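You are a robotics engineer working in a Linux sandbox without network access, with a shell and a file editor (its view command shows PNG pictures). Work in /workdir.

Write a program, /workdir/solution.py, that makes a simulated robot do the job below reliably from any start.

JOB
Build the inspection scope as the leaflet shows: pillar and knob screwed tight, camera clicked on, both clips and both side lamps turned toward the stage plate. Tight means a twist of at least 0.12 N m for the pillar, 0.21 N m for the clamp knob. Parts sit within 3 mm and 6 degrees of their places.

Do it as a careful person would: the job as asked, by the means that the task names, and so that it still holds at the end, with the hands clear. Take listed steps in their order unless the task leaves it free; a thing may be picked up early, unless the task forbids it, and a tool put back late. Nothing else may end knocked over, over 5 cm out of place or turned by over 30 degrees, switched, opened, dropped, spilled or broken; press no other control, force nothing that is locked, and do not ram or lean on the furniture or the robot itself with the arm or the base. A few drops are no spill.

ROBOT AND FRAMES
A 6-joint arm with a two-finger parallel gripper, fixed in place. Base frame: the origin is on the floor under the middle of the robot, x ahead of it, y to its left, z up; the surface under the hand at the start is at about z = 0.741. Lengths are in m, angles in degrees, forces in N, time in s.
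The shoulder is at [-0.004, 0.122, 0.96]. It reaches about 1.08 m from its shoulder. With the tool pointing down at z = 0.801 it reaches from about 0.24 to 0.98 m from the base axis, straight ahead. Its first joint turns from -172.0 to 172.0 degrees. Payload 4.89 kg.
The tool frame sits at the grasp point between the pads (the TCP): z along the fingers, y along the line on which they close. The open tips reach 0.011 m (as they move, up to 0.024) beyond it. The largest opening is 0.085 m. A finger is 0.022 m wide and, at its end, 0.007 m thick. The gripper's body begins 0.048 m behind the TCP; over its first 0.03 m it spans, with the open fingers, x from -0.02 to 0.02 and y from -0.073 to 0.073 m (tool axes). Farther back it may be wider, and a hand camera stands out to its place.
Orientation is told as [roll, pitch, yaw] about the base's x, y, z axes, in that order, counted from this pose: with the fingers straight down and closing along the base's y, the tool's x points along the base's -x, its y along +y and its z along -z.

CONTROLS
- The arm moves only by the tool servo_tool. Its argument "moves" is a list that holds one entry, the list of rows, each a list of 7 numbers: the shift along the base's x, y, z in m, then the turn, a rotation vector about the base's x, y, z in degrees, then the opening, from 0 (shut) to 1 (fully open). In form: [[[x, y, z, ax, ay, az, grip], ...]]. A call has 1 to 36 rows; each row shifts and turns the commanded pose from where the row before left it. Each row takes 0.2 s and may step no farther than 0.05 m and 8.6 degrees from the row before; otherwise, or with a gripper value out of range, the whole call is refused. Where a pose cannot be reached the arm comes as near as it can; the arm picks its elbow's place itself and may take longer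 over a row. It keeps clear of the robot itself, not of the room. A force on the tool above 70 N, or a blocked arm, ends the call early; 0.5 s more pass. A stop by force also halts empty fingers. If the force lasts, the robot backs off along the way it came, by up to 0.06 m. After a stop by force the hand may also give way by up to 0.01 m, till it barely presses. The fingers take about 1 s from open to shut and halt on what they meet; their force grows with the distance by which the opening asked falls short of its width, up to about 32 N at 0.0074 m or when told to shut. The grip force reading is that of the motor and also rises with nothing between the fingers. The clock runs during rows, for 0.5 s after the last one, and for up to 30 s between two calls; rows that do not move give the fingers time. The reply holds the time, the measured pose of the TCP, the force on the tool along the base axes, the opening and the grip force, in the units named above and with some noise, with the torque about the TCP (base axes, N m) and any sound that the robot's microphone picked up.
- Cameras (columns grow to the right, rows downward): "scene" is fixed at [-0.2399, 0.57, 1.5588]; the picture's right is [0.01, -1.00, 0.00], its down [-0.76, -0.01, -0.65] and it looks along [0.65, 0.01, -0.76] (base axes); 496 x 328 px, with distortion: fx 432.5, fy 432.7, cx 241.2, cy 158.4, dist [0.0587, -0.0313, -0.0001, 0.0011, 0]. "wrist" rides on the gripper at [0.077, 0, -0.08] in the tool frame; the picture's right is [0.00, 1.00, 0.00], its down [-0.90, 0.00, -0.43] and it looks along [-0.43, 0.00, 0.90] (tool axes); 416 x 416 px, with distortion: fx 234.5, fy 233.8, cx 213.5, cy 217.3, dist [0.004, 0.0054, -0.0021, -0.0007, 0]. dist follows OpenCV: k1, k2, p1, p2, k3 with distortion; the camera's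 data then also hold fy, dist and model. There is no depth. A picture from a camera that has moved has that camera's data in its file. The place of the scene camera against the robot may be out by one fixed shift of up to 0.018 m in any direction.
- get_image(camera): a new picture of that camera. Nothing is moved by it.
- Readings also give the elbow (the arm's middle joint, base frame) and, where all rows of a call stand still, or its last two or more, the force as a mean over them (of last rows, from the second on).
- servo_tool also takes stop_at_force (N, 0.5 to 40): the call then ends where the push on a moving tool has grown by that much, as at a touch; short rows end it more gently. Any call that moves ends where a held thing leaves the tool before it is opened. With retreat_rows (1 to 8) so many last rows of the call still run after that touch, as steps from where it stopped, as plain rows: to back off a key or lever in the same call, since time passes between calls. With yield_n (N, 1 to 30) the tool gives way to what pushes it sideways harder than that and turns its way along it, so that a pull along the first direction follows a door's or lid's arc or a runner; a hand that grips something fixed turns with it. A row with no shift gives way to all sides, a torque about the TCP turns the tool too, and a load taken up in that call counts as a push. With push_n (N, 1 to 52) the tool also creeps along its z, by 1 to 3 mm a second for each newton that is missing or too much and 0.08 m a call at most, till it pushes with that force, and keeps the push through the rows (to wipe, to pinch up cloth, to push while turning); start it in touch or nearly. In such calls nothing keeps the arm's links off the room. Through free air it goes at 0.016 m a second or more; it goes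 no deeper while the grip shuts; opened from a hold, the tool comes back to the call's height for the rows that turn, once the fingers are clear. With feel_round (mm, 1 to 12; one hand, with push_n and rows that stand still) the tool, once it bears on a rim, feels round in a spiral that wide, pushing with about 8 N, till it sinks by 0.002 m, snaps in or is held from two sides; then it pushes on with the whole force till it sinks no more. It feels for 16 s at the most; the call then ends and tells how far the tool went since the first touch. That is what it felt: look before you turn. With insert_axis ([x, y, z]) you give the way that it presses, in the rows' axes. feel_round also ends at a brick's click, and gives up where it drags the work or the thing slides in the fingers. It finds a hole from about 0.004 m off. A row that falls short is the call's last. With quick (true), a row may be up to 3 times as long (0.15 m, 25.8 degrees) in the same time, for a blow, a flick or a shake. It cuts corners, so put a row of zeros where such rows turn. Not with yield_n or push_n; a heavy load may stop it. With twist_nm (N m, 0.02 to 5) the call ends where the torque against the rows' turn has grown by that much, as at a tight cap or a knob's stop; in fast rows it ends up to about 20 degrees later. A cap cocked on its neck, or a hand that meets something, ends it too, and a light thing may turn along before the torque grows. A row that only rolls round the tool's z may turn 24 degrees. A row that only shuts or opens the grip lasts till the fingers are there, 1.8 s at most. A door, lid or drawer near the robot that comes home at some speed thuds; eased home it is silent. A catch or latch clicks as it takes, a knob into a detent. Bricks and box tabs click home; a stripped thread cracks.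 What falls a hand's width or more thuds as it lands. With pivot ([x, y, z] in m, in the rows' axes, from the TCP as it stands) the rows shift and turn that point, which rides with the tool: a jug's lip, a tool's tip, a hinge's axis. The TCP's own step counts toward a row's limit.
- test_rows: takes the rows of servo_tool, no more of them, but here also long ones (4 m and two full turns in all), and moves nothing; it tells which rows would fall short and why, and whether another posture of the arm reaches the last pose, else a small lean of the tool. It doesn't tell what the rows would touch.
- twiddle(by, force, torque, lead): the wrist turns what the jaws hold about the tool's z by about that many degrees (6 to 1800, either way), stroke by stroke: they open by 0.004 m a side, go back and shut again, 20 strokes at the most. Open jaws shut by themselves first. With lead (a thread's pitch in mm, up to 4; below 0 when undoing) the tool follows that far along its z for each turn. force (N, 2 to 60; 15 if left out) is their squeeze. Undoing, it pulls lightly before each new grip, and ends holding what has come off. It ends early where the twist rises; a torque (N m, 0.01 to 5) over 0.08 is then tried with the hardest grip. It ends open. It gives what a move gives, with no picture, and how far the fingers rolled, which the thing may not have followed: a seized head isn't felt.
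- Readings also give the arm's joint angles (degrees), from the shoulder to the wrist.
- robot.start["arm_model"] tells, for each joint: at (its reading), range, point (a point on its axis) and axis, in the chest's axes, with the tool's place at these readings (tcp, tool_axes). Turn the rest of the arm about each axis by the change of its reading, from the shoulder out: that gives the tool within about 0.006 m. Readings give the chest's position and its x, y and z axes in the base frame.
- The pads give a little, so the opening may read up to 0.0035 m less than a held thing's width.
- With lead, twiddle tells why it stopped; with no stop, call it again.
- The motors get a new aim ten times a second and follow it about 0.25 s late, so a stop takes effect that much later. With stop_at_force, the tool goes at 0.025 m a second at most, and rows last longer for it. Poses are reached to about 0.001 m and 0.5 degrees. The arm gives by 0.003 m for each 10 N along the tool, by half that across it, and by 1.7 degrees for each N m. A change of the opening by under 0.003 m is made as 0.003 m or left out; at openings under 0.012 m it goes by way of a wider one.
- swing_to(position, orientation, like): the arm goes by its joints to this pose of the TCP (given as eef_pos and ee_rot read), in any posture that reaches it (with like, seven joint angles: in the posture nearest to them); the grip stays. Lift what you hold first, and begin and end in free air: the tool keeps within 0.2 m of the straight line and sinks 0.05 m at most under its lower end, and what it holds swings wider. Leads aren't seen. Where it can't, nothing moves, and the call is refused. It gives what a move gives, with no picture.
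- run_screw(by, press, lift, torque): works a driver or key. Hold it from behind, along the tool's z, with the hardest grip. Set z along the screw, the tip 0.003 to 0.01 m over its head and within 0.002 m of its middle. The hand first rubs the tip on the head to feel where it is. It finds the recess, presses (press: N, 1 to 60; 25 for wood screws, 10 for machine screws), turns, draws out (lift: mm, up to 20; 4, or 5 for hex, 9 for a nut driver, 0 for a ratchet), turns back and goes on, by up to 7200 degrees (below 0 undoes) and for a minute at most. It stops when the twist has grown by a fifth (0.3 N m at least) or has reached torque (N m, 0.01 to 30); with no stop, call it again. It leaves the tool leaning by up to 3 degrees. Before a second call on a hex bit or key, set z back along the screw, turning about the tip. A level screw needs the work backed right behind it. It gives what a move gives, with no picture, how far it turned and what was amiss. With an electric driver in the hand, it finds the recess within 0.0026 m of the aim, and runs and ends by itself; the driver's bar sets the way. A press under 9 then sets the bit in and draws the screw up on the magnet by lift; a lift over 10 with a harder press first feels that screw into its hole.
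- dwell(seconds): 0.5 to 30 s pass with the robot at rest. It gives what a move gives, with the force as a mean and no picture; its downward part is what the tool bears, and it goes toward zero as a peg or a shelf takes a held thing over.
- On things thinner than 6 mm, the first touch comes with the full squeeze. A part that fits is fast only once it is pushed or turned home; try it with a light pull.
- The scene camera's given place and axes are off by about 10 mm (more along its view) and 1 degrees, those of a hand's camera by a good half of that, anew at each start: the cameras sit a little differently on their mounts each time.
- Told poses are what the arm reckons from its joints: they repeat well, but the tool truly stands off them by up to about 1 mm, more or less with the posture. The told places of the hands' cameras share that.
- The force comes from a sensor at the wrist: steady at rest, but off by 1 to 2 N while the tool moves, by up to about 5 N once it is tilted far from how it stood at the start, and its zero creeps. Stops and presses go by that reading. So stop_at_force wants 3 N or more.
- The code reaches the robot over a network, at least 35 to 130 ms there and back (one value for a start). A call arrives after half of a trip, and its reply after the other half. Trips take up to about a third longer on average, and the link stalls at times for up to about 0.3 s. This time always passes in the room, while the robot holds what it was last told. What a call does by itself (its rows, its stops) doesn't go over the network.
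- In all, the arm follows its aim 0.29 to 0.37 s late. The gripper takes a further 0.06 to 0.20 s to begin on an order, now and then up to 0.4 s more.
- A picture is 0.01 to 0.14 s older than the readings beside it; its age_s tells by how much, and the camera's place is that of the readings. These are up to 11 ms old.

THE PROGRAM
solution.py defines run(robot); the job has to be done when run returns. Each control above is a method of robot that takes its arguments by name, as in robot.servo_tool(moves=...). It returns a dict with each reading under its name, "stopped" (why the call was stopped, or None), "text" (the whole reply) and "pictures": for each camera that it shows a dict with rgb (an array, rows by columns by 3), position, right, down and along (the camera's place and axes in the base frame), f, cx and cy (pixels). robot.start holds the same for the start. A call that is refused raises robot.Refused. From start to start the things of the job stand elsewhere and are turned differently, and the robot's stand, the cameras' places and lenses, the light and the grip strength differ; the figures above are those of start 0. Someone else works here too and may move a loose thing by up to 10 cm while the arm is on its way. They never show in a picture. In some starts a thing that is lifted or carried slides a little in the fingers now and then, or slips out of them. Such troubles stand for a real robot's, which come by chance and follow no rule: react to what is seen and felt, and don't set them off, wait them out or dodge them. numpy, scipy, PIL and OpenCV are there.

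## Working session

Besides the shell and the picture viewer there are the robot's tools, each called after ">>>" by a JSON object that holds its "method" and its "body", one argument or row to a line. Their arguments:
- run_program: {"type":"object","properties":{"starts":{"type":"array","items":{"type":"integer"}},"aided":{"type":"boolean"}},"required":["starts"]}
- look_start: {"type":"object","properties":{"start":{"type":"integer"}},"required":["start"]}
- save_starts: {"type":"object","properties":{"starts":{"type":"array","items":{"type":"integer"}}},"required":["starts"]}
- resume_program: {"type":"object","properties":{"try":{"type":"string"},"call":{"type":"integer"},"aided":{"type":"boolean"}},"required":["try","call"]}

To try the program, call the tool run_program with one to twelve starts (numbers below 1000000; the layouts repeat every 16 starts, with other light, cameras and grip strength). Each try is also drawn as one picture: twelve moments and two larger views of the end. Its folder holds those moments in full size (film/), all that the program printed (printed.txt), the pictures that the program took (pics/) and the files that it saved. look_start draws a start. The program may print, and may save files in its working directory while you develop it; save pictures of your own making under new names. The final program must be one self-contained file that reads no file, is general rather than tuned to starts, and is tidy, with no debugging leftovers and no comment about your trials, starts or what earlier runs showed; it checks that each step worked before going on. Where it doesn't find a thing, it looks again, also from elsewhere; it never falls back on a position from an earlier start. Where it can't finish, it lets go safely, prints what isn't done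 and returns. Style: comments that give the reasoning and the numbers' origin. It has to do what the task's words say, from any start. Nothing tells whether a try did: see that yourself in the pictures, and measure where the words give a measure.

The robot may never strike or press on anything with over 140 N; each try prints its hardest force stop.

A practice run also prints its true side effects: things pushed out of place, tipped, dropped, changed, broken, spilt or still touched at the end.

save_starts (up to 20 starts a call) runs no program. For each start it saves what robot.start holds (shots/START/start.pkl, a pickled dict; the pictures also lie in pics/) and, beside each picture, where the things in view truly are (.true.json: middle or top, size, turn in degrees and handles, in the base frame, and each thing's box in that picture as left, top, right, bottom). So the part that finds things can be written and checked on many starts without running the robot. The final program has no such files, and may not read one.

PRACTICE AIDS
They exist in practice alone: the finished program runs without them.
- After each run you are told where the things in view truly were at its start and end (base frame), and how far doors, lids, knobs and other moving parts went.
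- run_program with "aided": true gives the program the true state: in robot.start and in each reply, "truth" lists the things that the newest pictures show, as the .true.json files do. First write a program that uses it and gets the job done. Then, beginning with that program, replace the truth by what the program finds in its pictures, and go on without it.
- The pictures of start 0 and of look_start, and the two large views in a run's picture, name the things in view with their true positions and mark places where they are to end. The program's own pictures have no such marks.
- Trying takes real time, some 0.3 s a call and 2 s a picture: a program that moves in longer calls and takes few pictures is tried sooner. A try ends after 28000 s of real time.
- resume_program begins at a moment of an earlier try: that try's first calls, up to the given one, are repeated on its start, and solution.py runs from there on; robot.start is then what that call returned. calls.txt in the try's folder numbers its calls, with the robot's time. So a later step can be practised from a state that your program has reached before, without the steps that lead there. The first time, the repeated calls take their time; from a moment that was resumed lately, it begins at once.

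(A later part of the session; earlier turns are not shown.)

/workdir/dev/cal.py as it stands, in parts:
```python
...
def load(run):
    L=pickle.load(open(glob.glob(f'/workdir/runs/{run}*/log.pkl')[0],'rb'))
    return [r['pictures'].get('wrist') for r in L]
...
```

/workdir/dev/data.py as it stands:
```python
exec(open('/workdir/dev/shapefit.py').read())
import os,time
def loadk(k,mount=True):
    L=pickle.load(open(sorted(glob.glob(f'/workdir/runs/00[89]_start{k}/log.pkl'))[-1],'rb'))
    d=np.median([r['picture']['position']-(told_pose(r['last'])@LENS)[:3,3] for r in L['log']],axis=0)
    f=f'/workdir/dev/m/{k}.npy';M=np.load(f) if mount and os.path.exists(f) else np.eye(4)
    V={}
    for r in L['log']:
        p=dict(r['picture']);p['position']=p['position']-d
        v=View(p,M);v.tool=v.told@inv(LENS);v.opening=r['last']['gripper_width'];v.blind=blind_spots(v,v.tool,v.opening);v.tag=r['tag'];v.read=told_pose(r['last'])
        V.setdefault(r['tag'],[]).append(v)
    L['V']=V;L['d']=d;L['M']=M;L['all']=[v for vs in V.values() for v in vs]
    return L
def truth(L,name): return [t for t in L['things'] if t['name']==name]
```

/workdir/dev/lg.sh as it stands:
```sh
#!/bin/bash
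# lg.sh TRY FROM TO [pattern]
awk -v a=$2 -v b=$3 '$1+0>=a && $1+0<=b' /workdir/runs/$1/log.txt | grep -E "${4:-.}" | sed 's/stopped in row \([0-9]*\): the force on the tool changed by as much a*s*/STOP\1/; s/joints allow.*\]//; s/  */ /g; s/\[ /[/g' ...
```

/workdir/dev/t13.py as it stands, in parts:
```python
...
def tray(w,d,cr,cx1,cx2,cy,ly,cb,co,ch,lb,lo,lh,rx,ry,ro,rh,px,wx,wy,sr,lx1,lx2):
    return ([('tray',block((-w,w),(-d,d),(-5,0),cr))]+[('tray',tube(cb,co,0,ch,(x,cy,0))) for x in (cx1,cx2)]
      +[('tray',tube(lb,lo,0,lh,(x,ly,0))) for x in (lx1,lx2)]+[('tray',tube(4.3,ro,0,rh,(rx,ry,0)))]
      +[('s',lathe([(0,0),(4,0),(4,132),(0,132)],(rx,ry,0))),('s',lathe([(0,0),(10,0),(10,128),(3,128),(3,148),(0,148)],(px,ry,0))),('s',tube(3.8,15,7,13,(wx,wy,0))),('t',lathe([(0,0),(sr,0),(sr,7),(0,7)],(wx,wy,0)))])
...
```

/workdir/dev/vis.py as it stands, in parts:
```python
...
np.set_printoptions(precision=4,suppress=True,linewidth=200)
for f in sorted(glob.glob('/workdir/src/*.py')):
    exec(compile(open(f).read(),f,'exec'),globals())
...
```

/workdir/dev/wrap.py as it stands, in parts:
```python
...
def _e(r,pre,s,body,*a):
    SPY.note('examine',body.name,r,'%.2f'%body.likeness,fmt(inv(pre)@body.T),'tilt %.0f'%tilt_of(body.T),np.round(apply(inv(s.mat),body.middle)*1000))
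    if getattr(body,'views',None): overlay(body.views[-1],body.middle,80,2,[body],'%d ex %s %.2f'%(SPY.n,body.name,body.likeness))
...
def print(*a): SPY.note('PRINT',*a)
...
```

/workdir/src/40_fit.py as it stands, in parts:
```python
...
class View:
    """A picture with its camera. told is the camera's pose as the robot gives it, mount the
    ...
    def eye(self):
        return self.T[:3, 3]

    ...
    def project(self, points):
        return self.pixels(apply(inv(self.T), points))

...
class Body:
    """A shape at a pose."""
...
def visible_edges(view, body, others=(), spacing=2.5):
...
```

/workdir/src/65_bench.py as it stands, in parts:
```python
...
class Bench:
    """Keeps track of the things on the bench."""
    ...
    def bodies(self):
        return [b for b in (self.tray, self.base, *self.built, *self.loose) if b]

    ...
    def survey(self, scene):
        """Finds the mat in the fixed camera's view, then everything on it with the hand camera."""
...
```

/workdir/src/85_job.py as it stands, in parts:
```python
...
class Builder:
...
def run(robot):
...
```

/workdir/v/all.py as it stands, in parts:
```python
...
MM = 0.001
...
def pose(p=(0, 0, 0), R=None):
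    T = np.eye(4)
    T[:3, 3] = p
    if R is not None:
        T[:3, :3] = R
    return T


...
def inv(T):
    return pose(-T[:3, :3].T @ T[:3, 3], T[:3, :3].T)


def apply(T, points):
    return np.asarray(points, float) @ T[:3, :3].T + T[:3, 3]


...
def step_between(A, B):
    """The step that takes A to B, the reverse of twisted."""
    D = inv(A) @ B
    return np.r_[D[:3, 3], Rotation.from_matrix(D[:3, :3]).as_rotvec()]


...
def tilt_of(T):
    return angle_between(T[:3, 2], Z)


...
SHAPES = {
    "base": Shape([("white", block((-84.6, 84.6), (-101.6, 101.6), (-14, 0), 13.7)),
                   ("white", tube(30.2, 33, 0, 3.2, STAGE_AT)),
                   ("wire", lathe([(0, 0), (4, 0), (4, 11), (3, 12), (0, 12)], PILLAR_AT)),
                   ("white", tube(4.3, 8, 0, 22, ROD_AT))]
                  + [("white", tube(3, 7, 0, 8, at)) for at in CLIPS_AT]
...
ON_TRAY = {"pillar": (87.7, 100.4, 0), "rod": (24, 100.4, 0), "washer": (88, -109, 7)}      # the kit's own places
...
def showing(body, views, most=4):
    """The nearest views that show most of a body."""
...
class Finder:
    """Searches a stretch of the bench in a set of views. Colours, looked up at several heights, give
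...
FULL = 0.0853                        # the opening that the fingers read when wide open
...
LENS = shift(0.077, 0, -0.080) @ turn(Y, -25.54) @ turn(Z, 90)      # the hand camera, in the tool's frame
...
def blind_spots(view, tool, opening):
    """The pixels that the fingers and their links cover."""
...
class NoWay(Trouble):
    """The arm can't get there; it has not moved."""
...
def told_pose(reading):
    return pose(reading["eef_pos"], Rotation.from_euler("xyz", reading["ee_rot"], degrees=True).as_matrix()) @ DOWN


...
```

```bash
cd /workdir && dev/lg.sh 024_start33 46 100 . 150 | head -50; dev/lg.sh 024_start33 195 540 "PRINT|examine|plan|took|aims|sight|home" 150 | head -50
```

```text
46 examine clip True 0.48 [16.3 -0.38 6.52 -4.18 -79.96 -0.59] tilt 90 [376. -103. 5.]
46 survey [-0.81 -5.31 -6.08 -0.19 -0.29 -0.35] [] [('pillar', 0.45), ('rod', 0.49), ('washer', 0.59), ('camera', 0.61), ('lens arm', 0.7), ('adapter'
46 ===== 0 pillar t=116
57 examine pillar True 0.43 [0.01 -0.07 0.16 0. -0. 0.34] tilt 0 [320. -24. 80.]
57 plan pillar 0.0 lean 0/0 True [0. 0. 106.28]
64 took pillar w19.6 [-0.66 0. -0.06 0. 0.06 -0. ]
66 sight pillar 0.53 [0.23 0.38 0.1 -0.22 -0.11 -0.27]
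68 sight pillar 0.30 [-0.24 0.23 -0.36 -0.23 0.33 -0.04]
68 aims base [-0.12 0.12 0.11] aim [0. 0. 0.] part [0.97 1.5 26.02 0.13 -0.29] lag [-0.18 -0.6 0.27 0.01 -0.03 -0.16]
71 sight pillar 0.33 [-0.47 0.01 -0.66 -0.02 -0.46 -0.07]
71 aims base [0.11 0.14 -0.11] aim [0. 0. 0.] part [-0.19 0.33 16.07 0.26 0.14] lag [-0.25 0.05 -0.31 0.1 0.12 0. ]
74 sight pillar 0.32 [-0.08 0.01 -0.2 -0.01 0.3 -0.33]
74 aims base [0. 0.01 -0.07] aim [0. 0. 0.] part [0.49 0.16 15.94 0.2 -0.15] lag [0.1 0.12 -0.03 0.11 -0.1 -0. ]
77 sight pillar 0.31 [-0.11 -0.02 -0.27 -0.2 1.2 0.61]
77 aims base [0.07 0.05 -0.04] aim [0. 0. 0.] part [2.92 0.76 15.54 0.07 -1.36] lag [-0.11 -0.3 0.13 0.11 0.05 0. ]
80 sight pillar 0.34 [0.07 0.03 0.05 -0.03 -0.09 -0.36]
80 aims base [-0.04 -0.16 0.15] aim [0. 0. 0.] part [-0.72 0.23 15.85 -0.04 0.44] lag [0.17 -0.19 0.03 -0.09 -0.15 -0. ]
81 pass_rim/lower [492. 557.9 902.4] F [0.8 -0.4 0.4] M [1 17 -1] w19.6 
82 pass_rim/lower [491.8 558.6 902.3] F [1.6 -0.4 10.1] M [-7 9 -1] w19.6 
83 pass_rim/lower [491.2 558.1 903.3] F [0.9 -0.3 -2.9] M [4 11 0] w19.6 
84 pass_rim/lower [491.4 557.1 903.8] F [0.9 0.2 -2.5] M [-3 10 1] w19.6 
85 pass_rim/lower [491.3 556.9 900. ] F [0.9 0.3 -2.1] M [-15 11 0] w19.6 
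87 lower/attempt [490.7 557.5 895.5] F [0.2 0.6 -1.1] M [-13 -10 1] w19.6 STOP8
88 pass_rim/lower [490.7 557.5 895.5] F [0.2 0.4 -4.3] M [-14 -9 1] w19.6 
89 pass_rim/lower [491.2 557.7 895.5] F [-0.4 -0.6 4.7] M [-4 3 0] w19.6 
90 pass_rim/lower [491.1 556.8 896.4] F [0.5 -0.5 -2.7] M [8 7 -1] w19.6 
91 pass_rim/lower [491.1 556.9 896.7] F [0.7 -0.3 -2.8] M [5 11 0] w19.6 
92 pass_rim/lower [490.8 556.4 895.4] F [0. 0. 4.4] M [4 11 -2] w19.6 
93 pass_rim/lower [490.7 556.6 896.4] F [0.7 0.2 -2.3] M [-2 10 -2] w19.6 
94 pass_rim/lower [491.6 557.4 896.2] F [-0.1 -0.7 -1.8] M [-2 12 0] w19.6 
95 pass_rim/lower [491.9 557.5 895.7] F [-0.4 -0.1 4.4] M [-11 9 0] w19.6 
96 pass_rim/lower [491.8 557.3 896.8] F [-0.1 0.1 -2.6] M [-1 -1 0] w19.6 
97 pass_rim/lower [491.8 556.6 896.7] F [0.3 0.3 -2.9] M [5 6 -1] w19.6 
98 pass_rim/lower [492. 556.6 895.6] F [0.1 -0. 3.9] M [9 18 0] w19.6 
99 pass_rim/lower [490.8 556.8 897.6] F [0.3 0.7 -2.8] M [-11 5 -1] w19.6 
100 pass_rim/lower [490.5 557.7 897.5] F [1.9 -0.3 -3. ] M [-20 -2 -2] w19.6 
201 PRINT pillar: it doesn't go in
203 sight pillar 0.34 [-0.25 -0.05 -0.55 -0.47 0.56 -0.34]
205 sight pillar 0.38 [0.02 -0.05 -0.14 -0.02 0.02 -0.51]
205 aims base [-0.02 0.09 0.22] aim [0. 0. 0.] part [-0.19 -0.74 26.84 -0.25 -0.26] lag [-0.39 0.23 -0.08 -0.1 0.14 -0.02]
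208 sight pillar 0.36 [0.09 -0.02 -0.06 -0.01 -0.07 0.41]
208 aims base [0.17 0.06 -0.04] aim [0. 0. 0.] part [-0.94 0.64 15.53 0.17 0.13] lag [-0.36 -0.11 0.24 0.06 -0.04 -0.05]
211 sight pillar 0.36 [0.06 0. -0.06 0.01 0.1 -0.62]
211 aims base [0.01 0.01 -0.02] aim [0. 0. 0.] part [-0.81 0.56 15.48 0.14 0.04] lag [-0.33 -0.04 0.25 0.07 -0.08 -0. ]
349 PRINT pillar: it doesn't go in
351 sight pillar 0.34 [-0.25 -0.04 -0.31 -0.09 0.54 0.49]
353 sight pillar 0.34 [-0.16 0.04 -0.34 -0.05 -0.09 0.53]
353 aims base [-0.28 0.06 0.03] aim [0. 0. 0.] part [0.06 1.29 25.52 -0.37 0.32] lag [0.05 -1.05 0.54 -0.25 -0.06 0.03]
356 sight pillar 0.34 [-0.11 -0.03 -0.28 -0.03 0.88 0.23]
356 aims base [0.01 0.26 -0.01] aim [0. 0. 0.] part [2.75 -0.06 15.27 -0.29 -1.02] lag [0.05 -0.31 0.23 -0.02 0.09 0.01]
359 sight pillar 0.31 [-0.04 -0.01 -0.2 -0.02 0.34 0.31]
359 aims base [-0.01 -0.14 -0.02] aim [0. 0. 0.] part [1.16 0.18 16.27 -0.22 -0.45] lag [0.05 -0.37 -0.24 -0.06 0.08 0. ]
362 sight pillar 0.33 [0.03 0.01 -0.12 0.02 0. 0.48]
362 aims base [0.14 -0.08 0.02] aim [0. 0. 0.] part [-0.3 0.11 16.12 -0.18 0.14] lag [-0.01 -0.32 -0.14 -0.1 -0.05 0. ]
491 PRINT pillar: it doesn't go in
493 sight pillar 0.36 [-0.3 0.02 -0.62 -0.01 0.95 -0.44]
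495 sight pillar 0.33 [-0.08 -0.08 -0.34 -0.02 0.19 -0.46]
509 examine pillar True 0.48 [-1.26 -0.87 -2.62 -0.04 0.14 9.91] tilt 0 [-289. -8. 75.]
509 plan pillar 0.0 lean 0/0 True [0. 0. 106.28]
516 took pillar w20.0 [0.16 0. 0.09 0. -0.35 0. ]
518 sight pillar 0.45 [0.35 -0.54 -0.15 0.39 0.14 0.67]
520 sight pillar 0.37 [0.09 0.18 0.05 -0.13 -0.31 0.19]
520 aims base [-0.34 0.16 -0.14] aim [0. 0. 0.] part [0.55 0.46 27.28 0.11 -0.28] lag [-0.17 -0.05 -0.03 0.02 0.29 0.21]
523 sight pillar 0.38 [0.02 0.07 -0.1 -0.04 0.1 0.23]
523 aims base [0.35 0.5 -0.12] aim [0. 0. 0.] part [-0.32 -0.21 15.8 -0.07 0.08] lag [-0.29 -0.15 0.11 -0.06 -0.08 0. ]
526 sight pillar 0.38 [0.06 -0.02 -0.05 -0. 0. 0.25]
526 aims base [-0.01 0.02 -0.04] aim [0. 0. 0.] part [-0.35 -0.16 15.79 -0.07 0.07] lag [-0.06 0.04 0.1 -0.05 -0.03 -0. ]
529 home [-0.83 -0.28 6.09] [-0.01 -1.13 0.64]
```

```bash
cd /workdir && python - <<'E'
import glob,re,collections
import numpy as np
d=collections.defaultdict(list)
for f in sorted(glob.glob('runs/02[1-4]*/log.txt')):
    step=None
    for l in open(f):
        m=re.match(r'\d+ ===== (\d+) (.*) t=',l)
        if m: step=m.group(2)
        m=re.match(r'\d+ home \[(.*?)\]',l)
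        if m: d[step].append(float(m.group(1).split()[2]))
for k,v in d.items(): print(k,np.round(sorted(v),1))
E
dev/lg.sh 024_start33 636 761 . 170 | head -64
```

```text
knob [6.5 6.6 6.9 7.  7.  7.1 7.1 7.4 7.4 7.6]
pillar [5.5 5.7 5.8 5.8 6.1 6.1 6.1 6.1 6.2 6.3 6.4 6.6 7.5]
rod [-0.4 -0.4 -0.3 -0.1 -0.1 -0.  -0.   0.1  0.2  0.3  0.6]
plate [-1.1 -0.3 -0.2 -0.   0.8  0.9  0.9  1.   1.   1.1  1.8]
long sleeve [-1.3 -1.2 -1.  -0.8 -0.6 -0.6 -0.5 -0.4 -0.4 -0.3 -0.2]
clip [-0.7 -0.6 -0.5 -0.4 -0.3 -0.3 -0.2 -0.2 -0.1 -0.1 -0.1 -0.   0.1  0.1
  0.1  0.2  0.3  0.3  0.5  0.5]
ring lamp [-1.1 -0.2 -0.1  0.3  0.3  0.3  0.4  0.4  0.4  0.6]
short sleeve [-1.  -0.8 -0.4 -0.3 -0.2 -0.1  0.1  0.2  0.2  0.3]
lens arm [-0.3  0.   0.2  0.2  0.2  0.2  0.3  0.3  0.5]
washer [1.2 1.5 1.9 2.  2.3 2.4 2.5 2.5 2.7]
lamp [-2.  -0.5 -0.5 -0.5 -0.4 -0.3 -0.3 -0.2 -0.1 -0.1  0.1  0.1  0.3  0.4
  0.6  0.7  1.2  1.6]
lens [-0.4 -0.3 -0.2  0.   0.1  0.2  0.6  0.6  1. ]
adapter [-1.  -0.6 -0.6 -0.2 -0.2 -0.   0.2  0.5  0.5]
camera [-1.3 -1.  -0.9 -0.3 -0.2  0.   0.1  0.6  0.8]
636 confirm long sleeve True 0.66 [0.37 0.39 0.5 0.05 -0.43 137.66]
636 ===== 4 clip t=1263
646 examine clip True 0.41 [0.27 0.01 -0.02 -0.09 -0.3 0. ] tilt 90 [-213. -199. 5.]
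646 plan clip 9.8 lean 54/34 True [-0.16 -5. 9. ]
653 took clip w10.7 [0.49 0. 0.36 0. -0.01 -0. ]
655 sight clip 0.39 [0.06 0.41 0.03 0.08 0.45 -0.5 ]
657 travel/carry [439.9 475.4 859.1] F [-0.7 0.5 1.1] M [-13 -10 -7] w0.0 stopped in row 8: the held thing left the tool; the commande
657 PRINT clip: stopped in row 8: the held thing left the tool; the commanded pose is now the measured one
660 confirm clip False 0.39 [41.19 4.54 73.63 20.01 7.3 -146.08]
676 examine clip True 0.44 [0.2 -0.99 0.07 1.28 1.11 28.6 ] tilt 90 [-91. -152. 13.]
676 recovered clip
686 examine clip True 0.50 [0.27 0.22 -0.02 -0.03 0.21 0.1 ] tilt 90 [376. -103. 5.]
686 plan clip 11.2 lean 8/8 False [26.48 1. 7.85]
693 took clip w0.7 [0.04 0. -0.15 -0. 0.19 -0. ]
695 sight clip 0.31 [0.07 -0.34 0.06 -0.1 -0.21 -0.49]
697 sight clip 0.20 [0.05 -0.03 0.07 0.01 -0.18 1.36]
699 set_down/attempt [247.8 494. 771.5] F [-0.2 0.4 1.4] M [-4 -6 3] w0.7 STOP6
711 examine clip True 0.47 [0.31 0. 0.3 3.01 -1.52 0.43] tilt 87 [-91. -152. 13.]
711 plan clip 8.8 lean 46/39 True [-2.05 -3.44 9.5 ]
718 took clip w10.7 [-0.31 0. -0.09 0. 0.12 -0. ]
720 sight clip 0.35 [0.05 0.25 0.02 0.04 0.59 0.14]
723 sight clip 0.50 [0.07 -0.63 0.47 -0.05 2.09 -1.19]
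723 aims base [-0.01 0.29 -0.05] aim [0. 0. 0.] part [0.49 -1.23 23.18 -1.72 1.17] lag [-0.13 -0.27 -0.07 0.03 -0.03 0.16]
726 sight clip 0.47 [0. -0.02 0.04 0.02 0.05 -0.54]
726 aims base [-0.18 0.08 0.19] aim [0. 0. 0.] part [0.2 0.57 11.59 -0.12 0.21] lag [-0.43 0.09 0.12 -0.03 0.04 0.05]
729 sight clip 0.49 [-0.01 -0.01 -0.36 0.03 5.5 -0.33]
729 aims base [-0.12 0.03 -0.22] aim [0. 0. 0.] part [-0.96 -2.03 10.63 -4.8 3.05] lag [0.35 -0.07 0.04 0.01 0.1 0.1 ]
729 PRINT clip: it has shifted in the fingers
731 sight clip 0.54 [0.03 -0.03 -0.32 0.02 3.65 0.09]
731 PRINT clip: no free way for the arm
733 sight clip 0.53 [0. -0.01 -0.08 0.01 -0.01 0.11]
733 PRINT clip: no free way for the arm
735 sight clip 0.54 [-0. -0. -0.04 0.01 0.13 0.11]
735 PRINT clip: no free way for the arm
737 sight clip 0.53 [-0. 0. -0.01 0. 0.01 0.1 ]
737 PRINT clip: no free way for the arm
739 sight clip 0.55 [-0.01 -0.01 -0.18 -0.01 3.01 -0.04]
739 PRINT clip: no free way for the arm
741 sight clip 0.55 [-0.01 0. 0.01 0.01 -0.11 0.01]
741 PRINT clip: no free way for the arm
743 sight clip 0.56 [-0.01 -0. -0.01 0.01 -0.05 0.02]
743 PRINT clip: no free way for the arm
745 sight clip 0.55 [-0.01 0.01 0.02 0.02 -0.03 0.02]
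745 PRINT clip: no free way for the arm
747 sight clip 0.55 [-0.01 0.01 -0.01 0.02 -0.02 0.06]
747 PRINT clip: no free way for the arm
749 sight clip 0.55 [-0.01 -0.01 -0. 0.02 -0.05 0.04]
749 PRINT clip: no free way for the arm
751 sight clip 0.55 [-0.01 -0.01 -0. 0.01 -0.01 0.04]
751 PRINT clip: no free way for the arm
753 sight clip 0.55 [-0.01 -0. 0. 0.01 -0.04 0.04]
753 PRINT clip: no free way for the arm
753 Traceback (most recent call last):
755 sight clip 0.54 [-0.01 0. 0. 0.02 -0.02 0.04]
755 PRINT Clearing the hand: no free way for the arm
757 sight clip 0.53 [-0.01 0.03 -0. 0.02 -0.03 0.06]
757 PRINT Clearing the hand: no free way for the arm
759 sight clip 0.54 [-0.01 0.02 0. 0.02 -0.01 0.06]
759 PRINT Clearing the hand: no free way for the arm
761 sight clip 0.54 [-0.01 0.01 0.01 0.02 -0.02 0.05]
761 PRINT Clearing the hand: no free way for the arm
```

```bash
cd /workdir && python - <<'E'
import cv2,numpy as np
fs=[711,720,723,726,729,731,739,761]
ims=[cv2.imread('runs/024_start33/o_%04d.png'%f) for f in fs]
cv2.imwrite('v/a.png',np.vstack([np.hstack(ims[:4]),np.hstack(ims[4:])]))
E
grep -A22 "753 Traceback" runs/024_start33/log.txt | head -12; sed -n '725,735p' runs/024_start33/calls.txt | cut -c1-260; cat dev/offline.py
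```

```text
753 Traceback (most recent call last):
  File "solution.py", line 2585, in run
    try: b.do(step)
         ~~~~^^^^^^
  File "solution.py", line 2465, in do
    raise Hopeless(f"the {step.name} could not be fitted")
<run_path>.Hopeless: the clip could not be fitted

755 sight clip 0.54 [-0.01  0.    0.    0.02 -0.02  0.04]
755 PRINT Clearing the hand: no free way for the arm
757 sight clip 0.53 [-0.01  0.03 -0.    0.02 -0.03  0.06]
757 PRINT Clearing the hand: no free way for the arm
725 1449.4 s servo_tool
726 1449.5 s get_image
727 1451.1 s servo_tool
728 1452.6 s servo_tool
729 1452.7 s get_image
730 1455.2 s servo_tool
731 1455.2 s get_image
732 1457.8 s servo_tool
733 1457.9 s get_image
734 1460.4 s servo_tool
735 1460.5 s get_image
# builds a Bench from logged survey views (no robot) and caches the poses
exec(open('/workdir/dev/data.py').read())
class NoArm:
    def __init__(s,start): s.kinematics=Kinematics(start);s.mount=np.eye(4)
    def look(s,*a,**k): raise NoWay('offline')
def bench_of(k):
    f=f'/workdir/dev/m/bench{k}.pkl'
    if not os.path.exists(f):
        L=loadk(k);B=Bench(NoArm(L['start']));V=L['V']['survey'];B.tint=mat_tint(V)
        for v in L['all']: paint(v,B.tint)
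        B.mat,_=find_rectangle(V,'teal',['wood'],MAT_SIZE,L['mat'],0.48,0.002,np.arange(-3,3.1,.5))
        B.find_leaflet(V,L['leaf'],.025);B.find_tray(V);B.take_stock(V,.3,False);B.loose=[b for b in B.loose if b.name!='clip' or min(np.linalg.norm(b.middle-t['centre']) for t in truth(L,'stage clip'))<.02]
        for b in B.loose+[B.base]: B.settle(b,showing(b,L['all']),.004)
        print(k,'missing',B.missing,'leaf',fmt(inv(L['leaf'])@B.leaflet)[[0,1,5]])
        pickle.dump(dict(start={a:b for a,b in L['start'].items() if a!='pictures'},mat=B.mat,leaf=B.leaflet,tray=B.tray.T,base=B.base.T,loose=[(b.name,b.T) for b in B.loose]),open(f,'wb'))
    d=pickle.load(open(f,'rb'));B=Bench(NoArm(d['start']));B.mat=d['mat'];B.leaflet=d['leaf'];B.tray=Body(TRAY,d['tray'],'tray');B.base=Body(SHAPES['base'],d['base'],'base')
    B.wall_margin,B.leaflet_margin=.006,.004
    B.loose=[Body(SHAPES[n],T,n) for n,T in d['loose']];B.missing=[]
    return B
```

View /workdir/v/a.png

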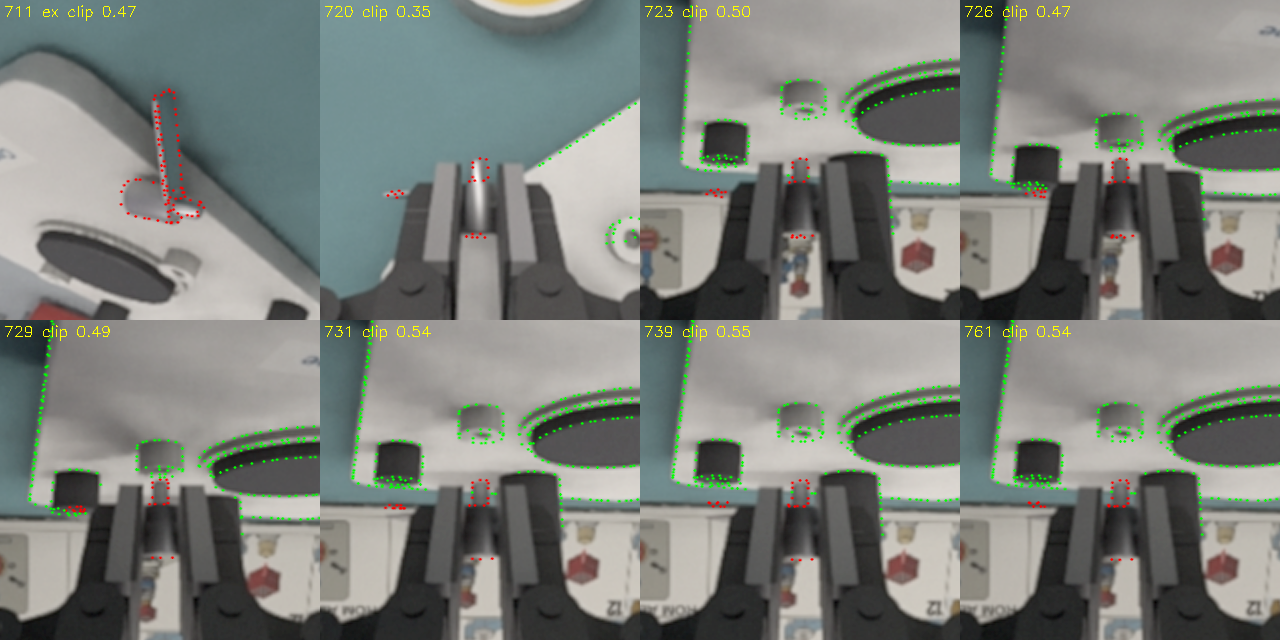

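```bash
cd /workdir && python - <<'E'
import glob,re,collections
import numpy as np
for f in sorted(glob.glob('runs/0[12]*/log.txt')):
    if int(f[5:8])<15: continue
    out=[]
    for l in open(f):
        m=re.match(r'(\d+) sight (.*?) (\d\.\d+) \[(.*?)\]',l)
        if m:
            v=np.array(m.group(4).split(),float)
            if np.linalg.norm(v[:3])>1.3 or abs(v[4])>2.4: out.append('%s %s %s xz(%.1f %.1f) r%.1f'%(m.group(1),m.group(2),m.group(3),v[0],v[2],v[4]))
    print(f[5:-8],' | '.join(out))
E
```

```text
015_start0 320 clip 0.51 xz(9.9 -2.6) r9.3 | 325 clip 0.50 xz(-0.0 0.4) r-4.6
015_start13 48 pillar 0.46 xz(1.5 -1.7) r0.2 | 235 clip 0.51 xz(0.9 -0.9) r0.0
015_start3 55 pillar 0.42 xz(1.9 -2.4) r0.2 | 217 clip 0.53 xz(1.5 -0.7) r-1.0 | 535 lamp 0.48 xz(1.5 1.0) r-0.3 | 538 lamp 0.47 xz(-0.1 -0.2) r3.0 | 671 lamp 0.49 xz(1.2 0.9) r1.2 | 773 adapter 0.54 xz(-0.3 0.1) r3.4
015_start4 51 pillar 0.43 xz(1.4 -1.6) r0.4 | 237 clip 0.42 xz(3.0 -1.0) r1.8
016_start0 380 clip 0.48 xz(-1.7 0.8) r-1.7 | 460 clip 0.44 xz(2.0 -0.0) r2.6
016_start12 
016_start13 
016_start4 219 clip 0.46 xz(5.3 -2.3) r22.3
017_start13 
018_start13 
019_start0 
020_start13 
021_start0 
022_start1 
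022_start12 
022_start2 284 clip 0.49 xz(-0.7 -0.0) r-5.9 | 961 adapter 0.82 xz(0.0 2.1) r-0.4
022_start4 294 clip 0.53 xz(-0.0 0.2) r-4.5 | 297 clip 0.58 xz(0.0 -0.3) r6.8
023_start17 
023_start24 
023_start28 914 lamp 0.54 xz(4.2 0.1) r-1.9 | 1157 camera 0.72 xz(-0.3 -5.3) r-1.4
023_start30 412 clip 0.47 xz(0.9 -0.6) r2.9 | 518 clip 0.50 xz(0.1 -0.0) r-2.6
024_start16 
024_start21 68 pillar 0.49 xz(0.5 -3.2) r-2.0 | 97 pillar 0.45 xz(0.5 -22.0) r-0.9 | 407 washer 0.47 xz(-0.1 6.3) r-1.6 | 793 camera 0.74 xz(-0.5 -5.6) r-2.1
024_start22 
024_start25 141 plate 0.60 xz(0.0 -3.0) r2.2 | 204 clip 0.47 xz(-0.1 -1.1) r5.5 | 334 lens arm 0.67 xz(-0.1 -10.7) r-3.3
024_start26 
024_start33 729 clip 0.49 xz(-0.0 -0.4) r5.5 | 731 clip 0.54 xz(0.0 -0.3) r3.6 | 739 clip 0.55 xz(-0.0 -0.2) r3.0
```

```bash
cd /workdir && dev/lg.sh 024_start26 0 120 . 170 | head -50; dev/lg.sh 024_start21 46 120 . 150
```

```text
30 survey [2.69 -2.17 -10.07 -0.5 0.24 0.05] [] [('pillar', 0.51), ('rod', 0.39), ('washer', 0.55), ('camera', 0.71), ('lens arm', 0.67), ('knob', 0.61), ('adapter', 0.63
30 ===== 0 pillar t=66
40 examine pillar True 0.52 [-0.03 0.12 0.05 -0.04 -0.01 48.43] tilt 0 [319. -23. 80.]
40 plan pillar 0.2 lean 0/0 True [0. 0. 106.28]
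41 grip/take [721.2 575.8 881.2] F [-3.9 -2.6 -0.2] M [33 -15 25] w30.4 
47 took pillar w19.6 [-0.25 0. 0.29 0. 0.03 -0. ]
49 sight pillar 0.41 [0.25 -0.17 0.11 0.29 0.1 0.45]
51 sight pillar 0.43 [0.29 0.18 -0.69 -0.38 -0.91 -0.06]
51 aims base [-0.06 0.3 0.06] aim [0. 0. 0.] part [2.18 0.28 26.2 0.43 -0.82] lag [-0.14 -0.41 0.06 -0.15 0.02 0.19]
54 sight pillar 0.43 [0.63 0.01 -0.57 -0.01 -0.12 0.05]
54 aims base [-0.18 -0.04 -0.24] aim [0. 0. 0.] part [1.37 -0.46 15.84 -0.19 -0.17] lag [-0.11 -0.17 -0.09 0.12 0.04 -0. ]
57 sight pillar 0.41 [0.17 -0.02 -0.22 0.02 0.09 0.07]
57 aims base [0.1 -0.16 -0.02] aim [0. 0. 0.] part [-0.59 0.43 15.83 0.13 0.36] lag [0.06 -0.02 -0.02 -0.13 0.07 0. ]
58 pass_rim/lower [525.1 737.1 900.8] F [0.2 -0.1 -3. ] M [0 3 2] w19.6 
59 pass_rim/lower [525.6 737. 895.5] F [0.1 0.1 -2.9] M [2 -5 2] w19.6 
60 lower/attempt [526.2 737.6 892.7] F [1.6 1.3 -4.5] M [13 -2 1] w19.6 STOP5
60 home [1.33 0.33 5.54] [1.45 1.2 -1.41]
63 screw/attempt [526.4 738. 888.2] F [-0. -0.4 -0.5] M [6 -1 1] w31.2 fingers rolled: 1050.0 strokes: 7
64 screw/attempt [526.5 738.3 887. ] F [-0.2 0.4 -0.9] M [-6 0 2] w30.4 the twist at the wrist rose to the torque asked for fingers rolled: 382.0 strokes: 5
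69 confirm pillar True 0.52 [0.12 -0.46 1. -0.25 0.23 53.51]
69 ===== 1 rod t=249
79 examine rod True 0.44 [3.16 -2.55 23.57 0.02 0.02 -0.02] tilt 90 [481. -248. -1.]
79 plan rod None True None
87 examine lamp True 0.52 [-0.34 -1.33 0.22 -0.66 0.17 0.22] tilt 89 [383. -194. 6.]
94 took lamp w14.0 [-0.37 0. -0.03 0. 0.24 -0. ]
96 sight lamp 0.42 [0.3 -0.56 0.78 0.65 1.04 4.17]
99 sight lamp 0.41 [-0.03 -0.21 0.17 0.14 0.34 0.77]
101 set_down/park [214.5 683.4 774.2] F [0.9 1.5 0.4] M [-14 10 20] w14.0 STOP5
113 examine rod True 0.44 [-0.11 0.07 -0.4 0.05 0.03 0.01] tilt 90 [481. -249. -1.]
113 plan rod None True None
113 Traceback (most recent call last):
 File "solution.py", line 2585, in run
 try: b.do(step)
 ~~~~^^^^^^
 File "solution.py", line 2454, in do
 self.attempt(step)
 ~~~~~~~~~~~~^^^^^^
 File "solution.py", line 2422, in attempt
 self.final, self.failures = self.fetch(step), 0
 ~~~~~~~~~~^^^^^^
 File "solution.py", line 2412, in fetch
 raise Hopeless(f"there is no way to take the {step.name}")
<run_path>.Hopeless: there is no way to take the rod
46 examine clip True 0.43 [1.12 -0.09 -0.51 -0.18 -0.26 1.24] tilt 14 [337. -148. 13.]
46 survey [-0.64 1.25 6.47 0.24 -0.3 -0.19] [] [('pillar', 0.5), ('rod', 0.43), ('washer', 0.56), ('camera', 0.63), ('lens arm', 0.67), ('adapter', 0.
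46 ===== 0 pillar t=107
56 examine pillar True 0.44 [0.16 0.6 -0.15 0.08 0.05 3.03] tilt 0 [339. -18. 80.]
56 plan pillar 0.4 lean 4/5 False [0. 0. 106.28]
63 took pillar w19.7 [-0.01 0. 0.24 0. 0.07 -0. ]
65 sight pillar 0.41 [0.22 -0.19 -0.25 0.25 -0.03 -0.26]
68 sight pillar 0.49 [0.45 0.24 -3.16 -0.16 -1.98 0.36]
70 set_down/attempt [81.9 732.5 877.3] F [0. 0.5 -2.1] M [-4 2 1] w19.7 STOP8
82 examine pillar True 0.56 [-3.5 2.53 0.13 -0.07 0.2 2.45] tilt 0 [-312. -242. 75.]
82 plan pillar 0.1 lean 0/0 True [0. 0. 106.28]
89 took pillar w19.7 [-0.58 0. 0.09 0. 0.07 0. ]
91 sight pillar 0.16 [0. -0. -0. 0. -0. -0.]
93 sight pillar 0.31 [0.23 0.06 0.24 0.09 0.73 -0.1 ]
93 aims base [-0.18 0.16 -0.07] aim [0. 0. 0.] part [1.82 -1.39 28.36 -0.58 -0.67] lag [0.22 0.01 -0.52 0.1 0.09 0.13]
95 line_up/lower [405.8 692.8 914.5] F [0.4 0.5 0.8] M [-1 10 0] w7.6 STOP3
95 PRINT pillar: it met something on the way down
97 sight pillar 0.45 [0.46 0.08 -21.98 0.07 -0.88 -0.09]
99 sight pillar 0.57 [-0. -0.07 -0.28 -0.19 -1.49 -0.13]
99 aims base [-0.25 3.71 -0.2 ] aim [0. 0. 0.] part [-5.14 3.79 26.82 1.28 0.83] lag [-0.16 -0.22 0.07 0.09 -0. -0. ]
102 sight pillar 0.61 [-0.32 -0.02 -0.66 -0.01 -0.5 -0.4 ]
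102 aims base [0.16 0.21 0.04] aim [0. 0. 0.] part [-0.25 -0.06 15.69 0.09 0.31] lag [0.13 -0.1 -0.18 -0.09 0.11 0. ]
105 sight pillar 0.63 [0.04 0. -0.2 0.01 0.05 -0.45]
105 aims base [-0.02 0.02 0.02] aim [0. 0. 0.] part [-0.25 -0.14 15.47 0.05 0.29] lag [0.31 -0.09 0.17 -0.08 -0.14 -0. ]
106 pass_rim/lower [408.5 696.9 922.6] F [0.1 0.3 -3.1] M [-7 3 1] w7.6 
107 pass_rim/lower [408.8 697. 916.6] F [1.4 0.7 -3.6] M [-4 0 -1] w7.6 
108 lower/attempt [408.9 697.1 916.6] F [0.4 0.3 -1.7] M [-4 -2 -2] w7.6 STOP7
108 home [0.43 -0.39 7.47] [0.1 0.35 1.68]
110 screw/attempt [409.7 697.9 896.4] F [0.9 -1.6 6.8] M [-17 4 3] w19.7 
111 screw/attempt [409.4 697.3 893.8] F [0.1 0. -0.2] M [1 1 1] w31.3 fingers rolled: 1190.0 strokes: 7
112 screw/attempt [409.1 697.5 893.2] F [0.1 -0.3 -0.2] M [3 4 2] w30.5 the twist at the wrist rose to the torque asked for fingers rolled: 226.0 stro
114 draw_back/let_go [410.2 697.7 894. ] F [4.7 3.8 -5.5] M [-1 7 5] w20.0 STOP4
115 draw_back/let_go [409.3 698.1 925.3] F [0.3 0.1 0.1] M [-1 6 3] w17.5 stopped in row 7: the held thing left the tool; the commande
120 confirm pillar True 0.41 [0.16 0.07 1.51 -0.03 -0.01 -13.23]
120 ===== 1 rod t=353
```

View /workdir/runs/024_start26/film.png

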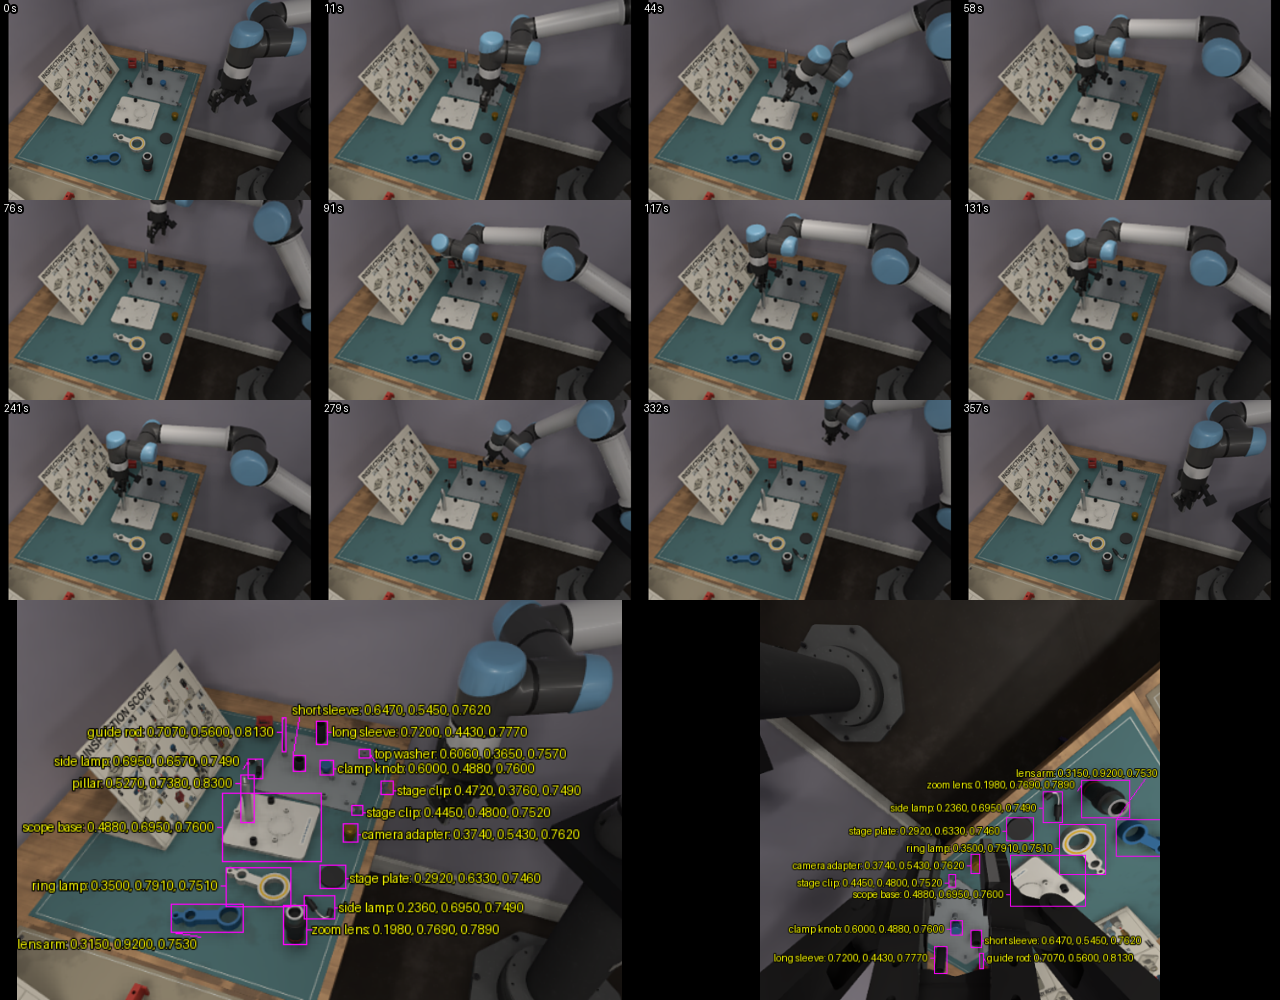

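```bash
cd /workdir && ls dev; cat dev/data.py | head -50; cat runs/024_start26/pics/002_wrist.json; ls runs/024_start26/pics | head -60 | tr '\n' ' '; head -5 runs/024_start26/calls.txt; ls shots
```

```text
cal.py
collect.py
data.py
ed.py
fake.py
lg.sh
lib0.py
m
mount2.npy
mount7.npy
offline.py
shapefit.py
sheet.py
sum.sh
t1.py
t10.py
t11.py
t12.py
t13.py
t14.py
t15.py
t16.py
t17.py
t18.py
t19.py
t2.py
t20.py
t21.py
t22.py
t23.py
t24.py
t25.py
t26.py
t27.py
t3.py
t4.py
t5.py
t6.py
t7.py
t8.py
t9.py
tr.py
undef.py
vis.py
wrap.py
exec(open('/workdir/dev/shapefit.py').read())
import os,time
def loadk(k,mount=True):
    L=pickle.load(open(sorted(glob.glob(f'/workdir/runs/00[89]_start{k}/log.pkl'))[-1],'rb'))
    d=np.median([r['picture']['position']-(told_pose(r['last'])@LENS)[:3,3] for r in L['log']],axis=0)
    f=f'/workdir/dev/m/{k}.npy';M=np.load(f) if mount and os.path.exists(f) else np.eye(4)
    V={}
    for r in L['log']:
        p=dict(r['picture']);p['position']=p['position']-d
        v=View(p,M);v.tool=v.told@inv(LENS);v.opening=r['last']['gripper_width'];v.blind=blind_spots(v,v.tool,v.opening);v.tag=r['tag'];v.read=told_pose(r['last'])
        V.setdefault(r['tag'],[]).append(v)
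    L['V']=V;L['d']=d;L['M']=M;L['all']=[v for vs in V.values() for v in vs]
    return L
def truth(L,name): return [t for t in L['things'] if t['name']==name]
000_scene.json 000_scene.png 000_wrist.json 000_wrist.png 003_wrist.json 003_wrist.png 005_wrist.json 005_wrist.png 008_wrist.json 008_wrist.png 010_wrist.json 010_wrist.png 013_wrist.json 013_wrist.png 015_wrist.json 015_wrist.png 018_wrist.json 018_wrist.png 020_wrist.json 020_wrist.png 022_wrist.json 022_wrist.png 025_wrist.json 025_wrist.png 027_wrist.json 027_wrist.png 030_wrist.json 030_wrist.png 033_wrist.json 033_wrist.png 035_wrist.json 035_wrist.png 038_wrist.json 038_wrist.png 041_wrist.json 041_wrist.png 043_wrist.json 043_wrist.png 046_wrist.json 046_wrist.png 048_wrist.json 048_wrist.png 051_wrist.json 051_wrist.png 055_wrist.json 055_wrist.png 062_wrist.json 062_wrist.png 065_wrist.json 065_wrist.png 068_wrist.json 068_wrist.png 072_wrist.json 072_wrist.png 085_wrist.json 085_wrist.png 087_wrist.json 087_wrist.png 089_wrist.json 089_wrist.png 1 5.3 s servo_tool
2 5.4 s get_image
3 7.5 s servo_tool
4 7.5 s get_image
5 10.6 s servo_tool
0
1
10
11
12
13
14
15
2
3
4
5
6
7
8
9cat: runs/024_start26/pics/002_wrist.json: No such file or directory
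```

```bash
cd /workdir && cat runs/024_start26/pics/003_wrist.json; cat dev/fake.py | head -40; cat dev/t27.py | head -30; cat dev/lib0.py | head -20; head -12 dev/shapefit.py
```

```text
{"position": [0.5003, 0.3367, 1.0408], "right": [-0.6949, 0.7191, -0.0009], "down": [0.649, 0.6277, 0.4298], "along": [0.3097, 0.298, -0.9029], "f": 234.5, "cx": 213.5, "cy": 217.3, "fy": 233.8, "dist": [0.004, 0.0054, -0.0021, -0.0007, 0], "model": "radial", "age_s": 0.13}import pickle,json,sys,time
exec(open('/workdir/solution.py').read())
class Fake:
    def __init__(s,k):
        s.start=pickle.load(open(f'/workdir/shots/{k}/start.pkl','rb'));s.T=told_pose(s.start);s.g=1;s.t=0
        s.truth=json.load(open(f'/workdir/shots/{k}/pics/000_scene.true.json'))['things']
    def servo_tool(s,moves,**k):
        assert len(moves[0])<=36
        for r in moves[0]:
            assert np.linalg.norm(r[:3])<=0.05 and np.linalg.norm(r[3:6])<=8.6,r
            s.T=pose(s.T[:3,3]+r[:3],Rotation.from_rotvec(r[3:6],degrees=True).as_matrix()@s.T[:3,:3]);s.g=r[6];s.t+=0.2
        s.t+=.6
        return {'stopped':None,'time_s':s.t,'hardest press of base, trunk or arm so far':0,'eef_pos':s.T[:3,3],'ee_rot':Rotation.from_matrix((s.T@DOWN)[:3,:3]).as_euler('xyz',degrees=True),'gripper_width':s.g*FULL}
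    def get_image(s,camera):
        C=s.T@LENS;p=dict(s.start['pictures']['wrist'],position=C[:3,3],right=C[:3,0],down=C[:3,1],along=C[:3,2])
        return dict(pictures=dict(wrist=p),truth=s.truth)
for k in map(int,sys.argv[1:]):
    t=time.time();run(Fake(k));print(k,time.time()-t)
s=open('/workdir/dev/t26.py').read()
s=s.replace("    V=B.overview()","""    def ter_old(without=None,c={}):
        if not c:
            bs=[Body(MAT,B.mat)]
            for x,y in((-.045,-.04),(.045,-.04)): bs+=[Body(SURROUNDINGS,B.mat@shift(x,y)),Body(LEAFLET_ROOM,B.leaflet@shift(x,y))]
            c[0]=Terrain(B.mat,bs,.158)
        return c[0]
    B.terrain=ter_old
    V=B.overview()""")
s+="""
    P=spread_out(T,pts);a=ter.above(P,7);i,j=np.unravel_index(a.argmin(),a.shape);print(i,len(T),a.min(),apply(inv(Bt.mat),P[i,j]),B.terrain().above(P[i,j]),apply(inv(Bt.mat),Bt.leaflet[:3,3]))
"""
exec(s)
import numpy as np, cv2, pickle, time
from scipy.spatial.transform import Rotation as Rot
R0=np.diag([-1.,1.,-1.])
CAM_T=np.array([0.077,0,-0.08])
CAM_R=np.array([[0,1,0],[-0.9019,0,-0.4319],[-0.4319,0,0.9019]]).T  # columns right, down, along in the tool frame
def unit(v):
    v=np.asarray(v,float); return v/np.linalg.norm(v)
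def rz(d): return Rot.from_euler('z',d,degrees=True).as_matrix()
def rv(v): return Rot.from_rotvec(v,degrees=True).as_matrix()
def toolR(r): return Rot.from_euler('xyz',r['ee_rot'],degrees=True).as_matrix()@R0
def down(yaw): return rz(yaw)@R0
def project(p,X):
    X=np.atleast_2d(X)-p['position']
    c=X@np.array([p['right'],p['down'],p['along']]).T
    x=c[:,0]/c[:,2];y=c[:,1]/c[:,2];k1,k2,p1,p2,k3=p['dist'];r=x*x+y*y
    g=1+k1*r+k2*r*r+k3*r**3
    return np.c_[p['f']*(x*g+2*p1*x*y+p2*(r+2*x*x))+p['cx'],p['fy']*(y*g+p1*(r+2*y*y)+2*p2*x*y)+p['cy']]
def rays(p,uv):
    K=np.array([[p['f'],0,p['cx']],[0,p['fy'],p['cy']],[0,0,1]])
    n=cv2.undistortPoints(np.asarray(uv,float).reshape(-1,1,2),K,np.asarray(p['dist'],float)).reshape(-1,2)
exec(open('/workdir/dev/cal.py').read())
def shapefit(make,P,free,items,fused=False,reaches=(6,4,3,2,2,1.5),vs=(0.3,0.05),wt=None):
    """items: list of (pose, views)"""
    P=dict(P);P0=dict(P);mk=lambda P:Shape(make(**P),fused,1.4993)
    Ts=[T for T,_ in items];views=[(j,v) for j,(_,vv) in enumerate(items) for v in vv]
    T0=[v.T.copy() for _,v in views];D=[np.eye(4) for _ in views];k=len(free);nb=len(items);Tb=list(Ts)
    for reach in reaches:
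        S=mk(P);dS=[(mk({**P,f:P[f]+1e-4}).points-S.points)/1e-4 for f in free]
        bodies=[Body(S,T) for T in Ts];ms=[Match(v,bodies[j],[],reach) for j,v in views]
        for scale in np.geomspace(reach,reach/2.5,4):
            n=k+6*(nb+len(views));H=np.zeros((n,n));g=np.zeros(n);H[:k,:k]+=np.eye(k)*0.5;g[:k]-=0.5*np.array([P[f]-P0[f] for f in free])
            for j in range(nb):
```

```bash
cd /workdir && cat > dev/replay.py <<'E'
# offline replay of a run's wrist pictures; exec this, then B=replay('024_start26')
import glob,json,pickle,sys,time,os
exec(''.join(open(f).read() for f in sorted(glob.glob('/workdir/src/*.py'))))
np.set_printoptions(precision=2, suppress=True, linewidth=200)
def fmt(T):
    s=step_between(np.eye(4),T); return np.round(np.r_[s[:3]*1000,np.degrees(s[3:])],2)
def loadpic(f):
    p=json.load(open(f));p['rgb']=cv2.imread(f[:-4]+'png')[:,:,::-1].copy();p['position']=np.array(p['position']);return p
class Replay:
    class Refused(Exception): pass
    def __init__(s,run):
        k=int(run.split('start')[1])%16;s.start=pickle.load(open(f'/workdir/shots/{k}/start.pkl','rb'));d=f'/workdir/runs/{run}/pics/'
        s.start['pictures']={c:loadpic(d+f'000_{c}.json') for c in('scene','wrist')}
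        s.files=sorted(glob.glob(d+'*_wrist.json'),key=lambda f:int(os.path.basename(f).split('_')[0]))[1:];s.i=0
        s.T=told_pose(s.start);s.off=s.start['pictures']['wrist']['position']-(s.T@LENS)[:3,3];s.g=FULL
def replay(run,limit=None):
    R=Replay(run);b=Builder(R);arm=b.arm
    def look(target,distance,terrain,**k):
        if R.i>=(limit or len(R.files)): raise NoWay('no more')
        # the next recorded picture, if it looks at about the target
        p=loadpic(R.files[R.i]);p['position']=p['position']-R.off;v=View(p,arm.mount);v.file=R.files[R.i]
        v.tool,v.opening=v.told@inv(LENS),FULL;v.blind=blind_spots(v,v.tool,v.opening)
        c=apply(inv(v.T),target)
        if np.abs(c[:2]/c[2]).max()>0.8 or c[2]<0: raise NoWay('elsewhere')
        R.i+=1;b.views.append(v);return v
    b.views=[];arm.look=look;return b
def overlay(view,centre,half,sc,bodies,label=''):
    u=view.project(np.array([centre]))[0];M=np.array([[sc,0,-(u[0]-half)*sc],[0,sc,-(u[1]-half)*sc]],float)
    im=cv2.warpAffine(view.rgb[:,:,::-1],M,(int(2*half*sc),)*2,flags=cv2.INTER_CUBIC);im=(255*(im/255.)**.65).astype(np.uint8)
    for b in bodies:
        e=visible_edges(view,b,[o for o in bodies if o is not b],4.0)
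        for q in e.uv@M[:,:2].T+M[:,2]: cv2.circle(im,(int(q[0]*8),int(q[1]*8)),6,(0,0,255) if b is bodies[0] else (0,255,0),-1,cv2.LINE_AA,3)
    cv2.putText(im,label,(3,16),0,.5,(0,255,255),1);return im
E
cat > dev/t30.py <<'E'
exec(open('/workdir/dev/replay.py').read())
b=replay(sys.argv[1])
old=Bench.settle
def settle(s,body,views,d):
    r=old(s,body,views,d)
    if body.name in ON_TRAY: print('settle',body.name,len(views),'%.2f'%r,np.round(apply(inv(s.mat),body.middle)*1000),'tilt %.0f'%tilt_of(body.T))
    return r
Bench.settle=settle
of=Finder.find
def find(s,name,*a):
    r=of(s,name,*a)
    if name in ON_TRAY: print('find',name,[(round(x.likeness,2),np.round(apply(inv(s.mat),x.middle)*1000)) for x in r[:3]])
    return r
Finder.find=find
t=time.time();b.survey();B=b.bench;print(time.time()-t,len(b.views),B.missing,fmt(b.arm.mount))
print([(p.name,round(p.likeness,2)) for p in B.loose])
home=Body(SHAPES['rod'],B.tray.T@pose(np.array(ON_TRAY['rod'])*MM),'rod');V=showing(home,b.views,6)
cv2.imwrite('/workdir/v/a.png',np.hstack([overlay(v,home.middle,70,1.5,[home,B.tray]) for v in V]))
E
python dev/t30.py 024_start26
```

```text
find pillar [(0.32, array([403., -78.,  70.])), (0.26, array([406., -51.,  70.])), (0.16, array([ 397., -102.,   70.]))]
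find rod [(0.52, array([ 135., -211.,    4.])), (0.51, array([ 128., -212.,    4.])), (0.49, array([ 149., -210.,    4.]))]
find washer [(0.19, array([-10., -98.,   3.])), (0.18, array([ -10., -115.,    3.])), (0.16, array([410., -59.,  -0.]))]Traceback (most recent call last):
  File "/workdir/dev/t30.py", line 15, in <module>
    t=time.time();b.survey();B=b.bench;print(time.time()-t,len(b.views),B.missing,fmt(b.arm.mount))
                  ~~~~~~~~^^
  File "<string>", line 2044, in survey
  File "<string>", line 1404, in survey
  File "<string>", line 1506, in recover
Hopeless: the base is nowhere to be seen
```

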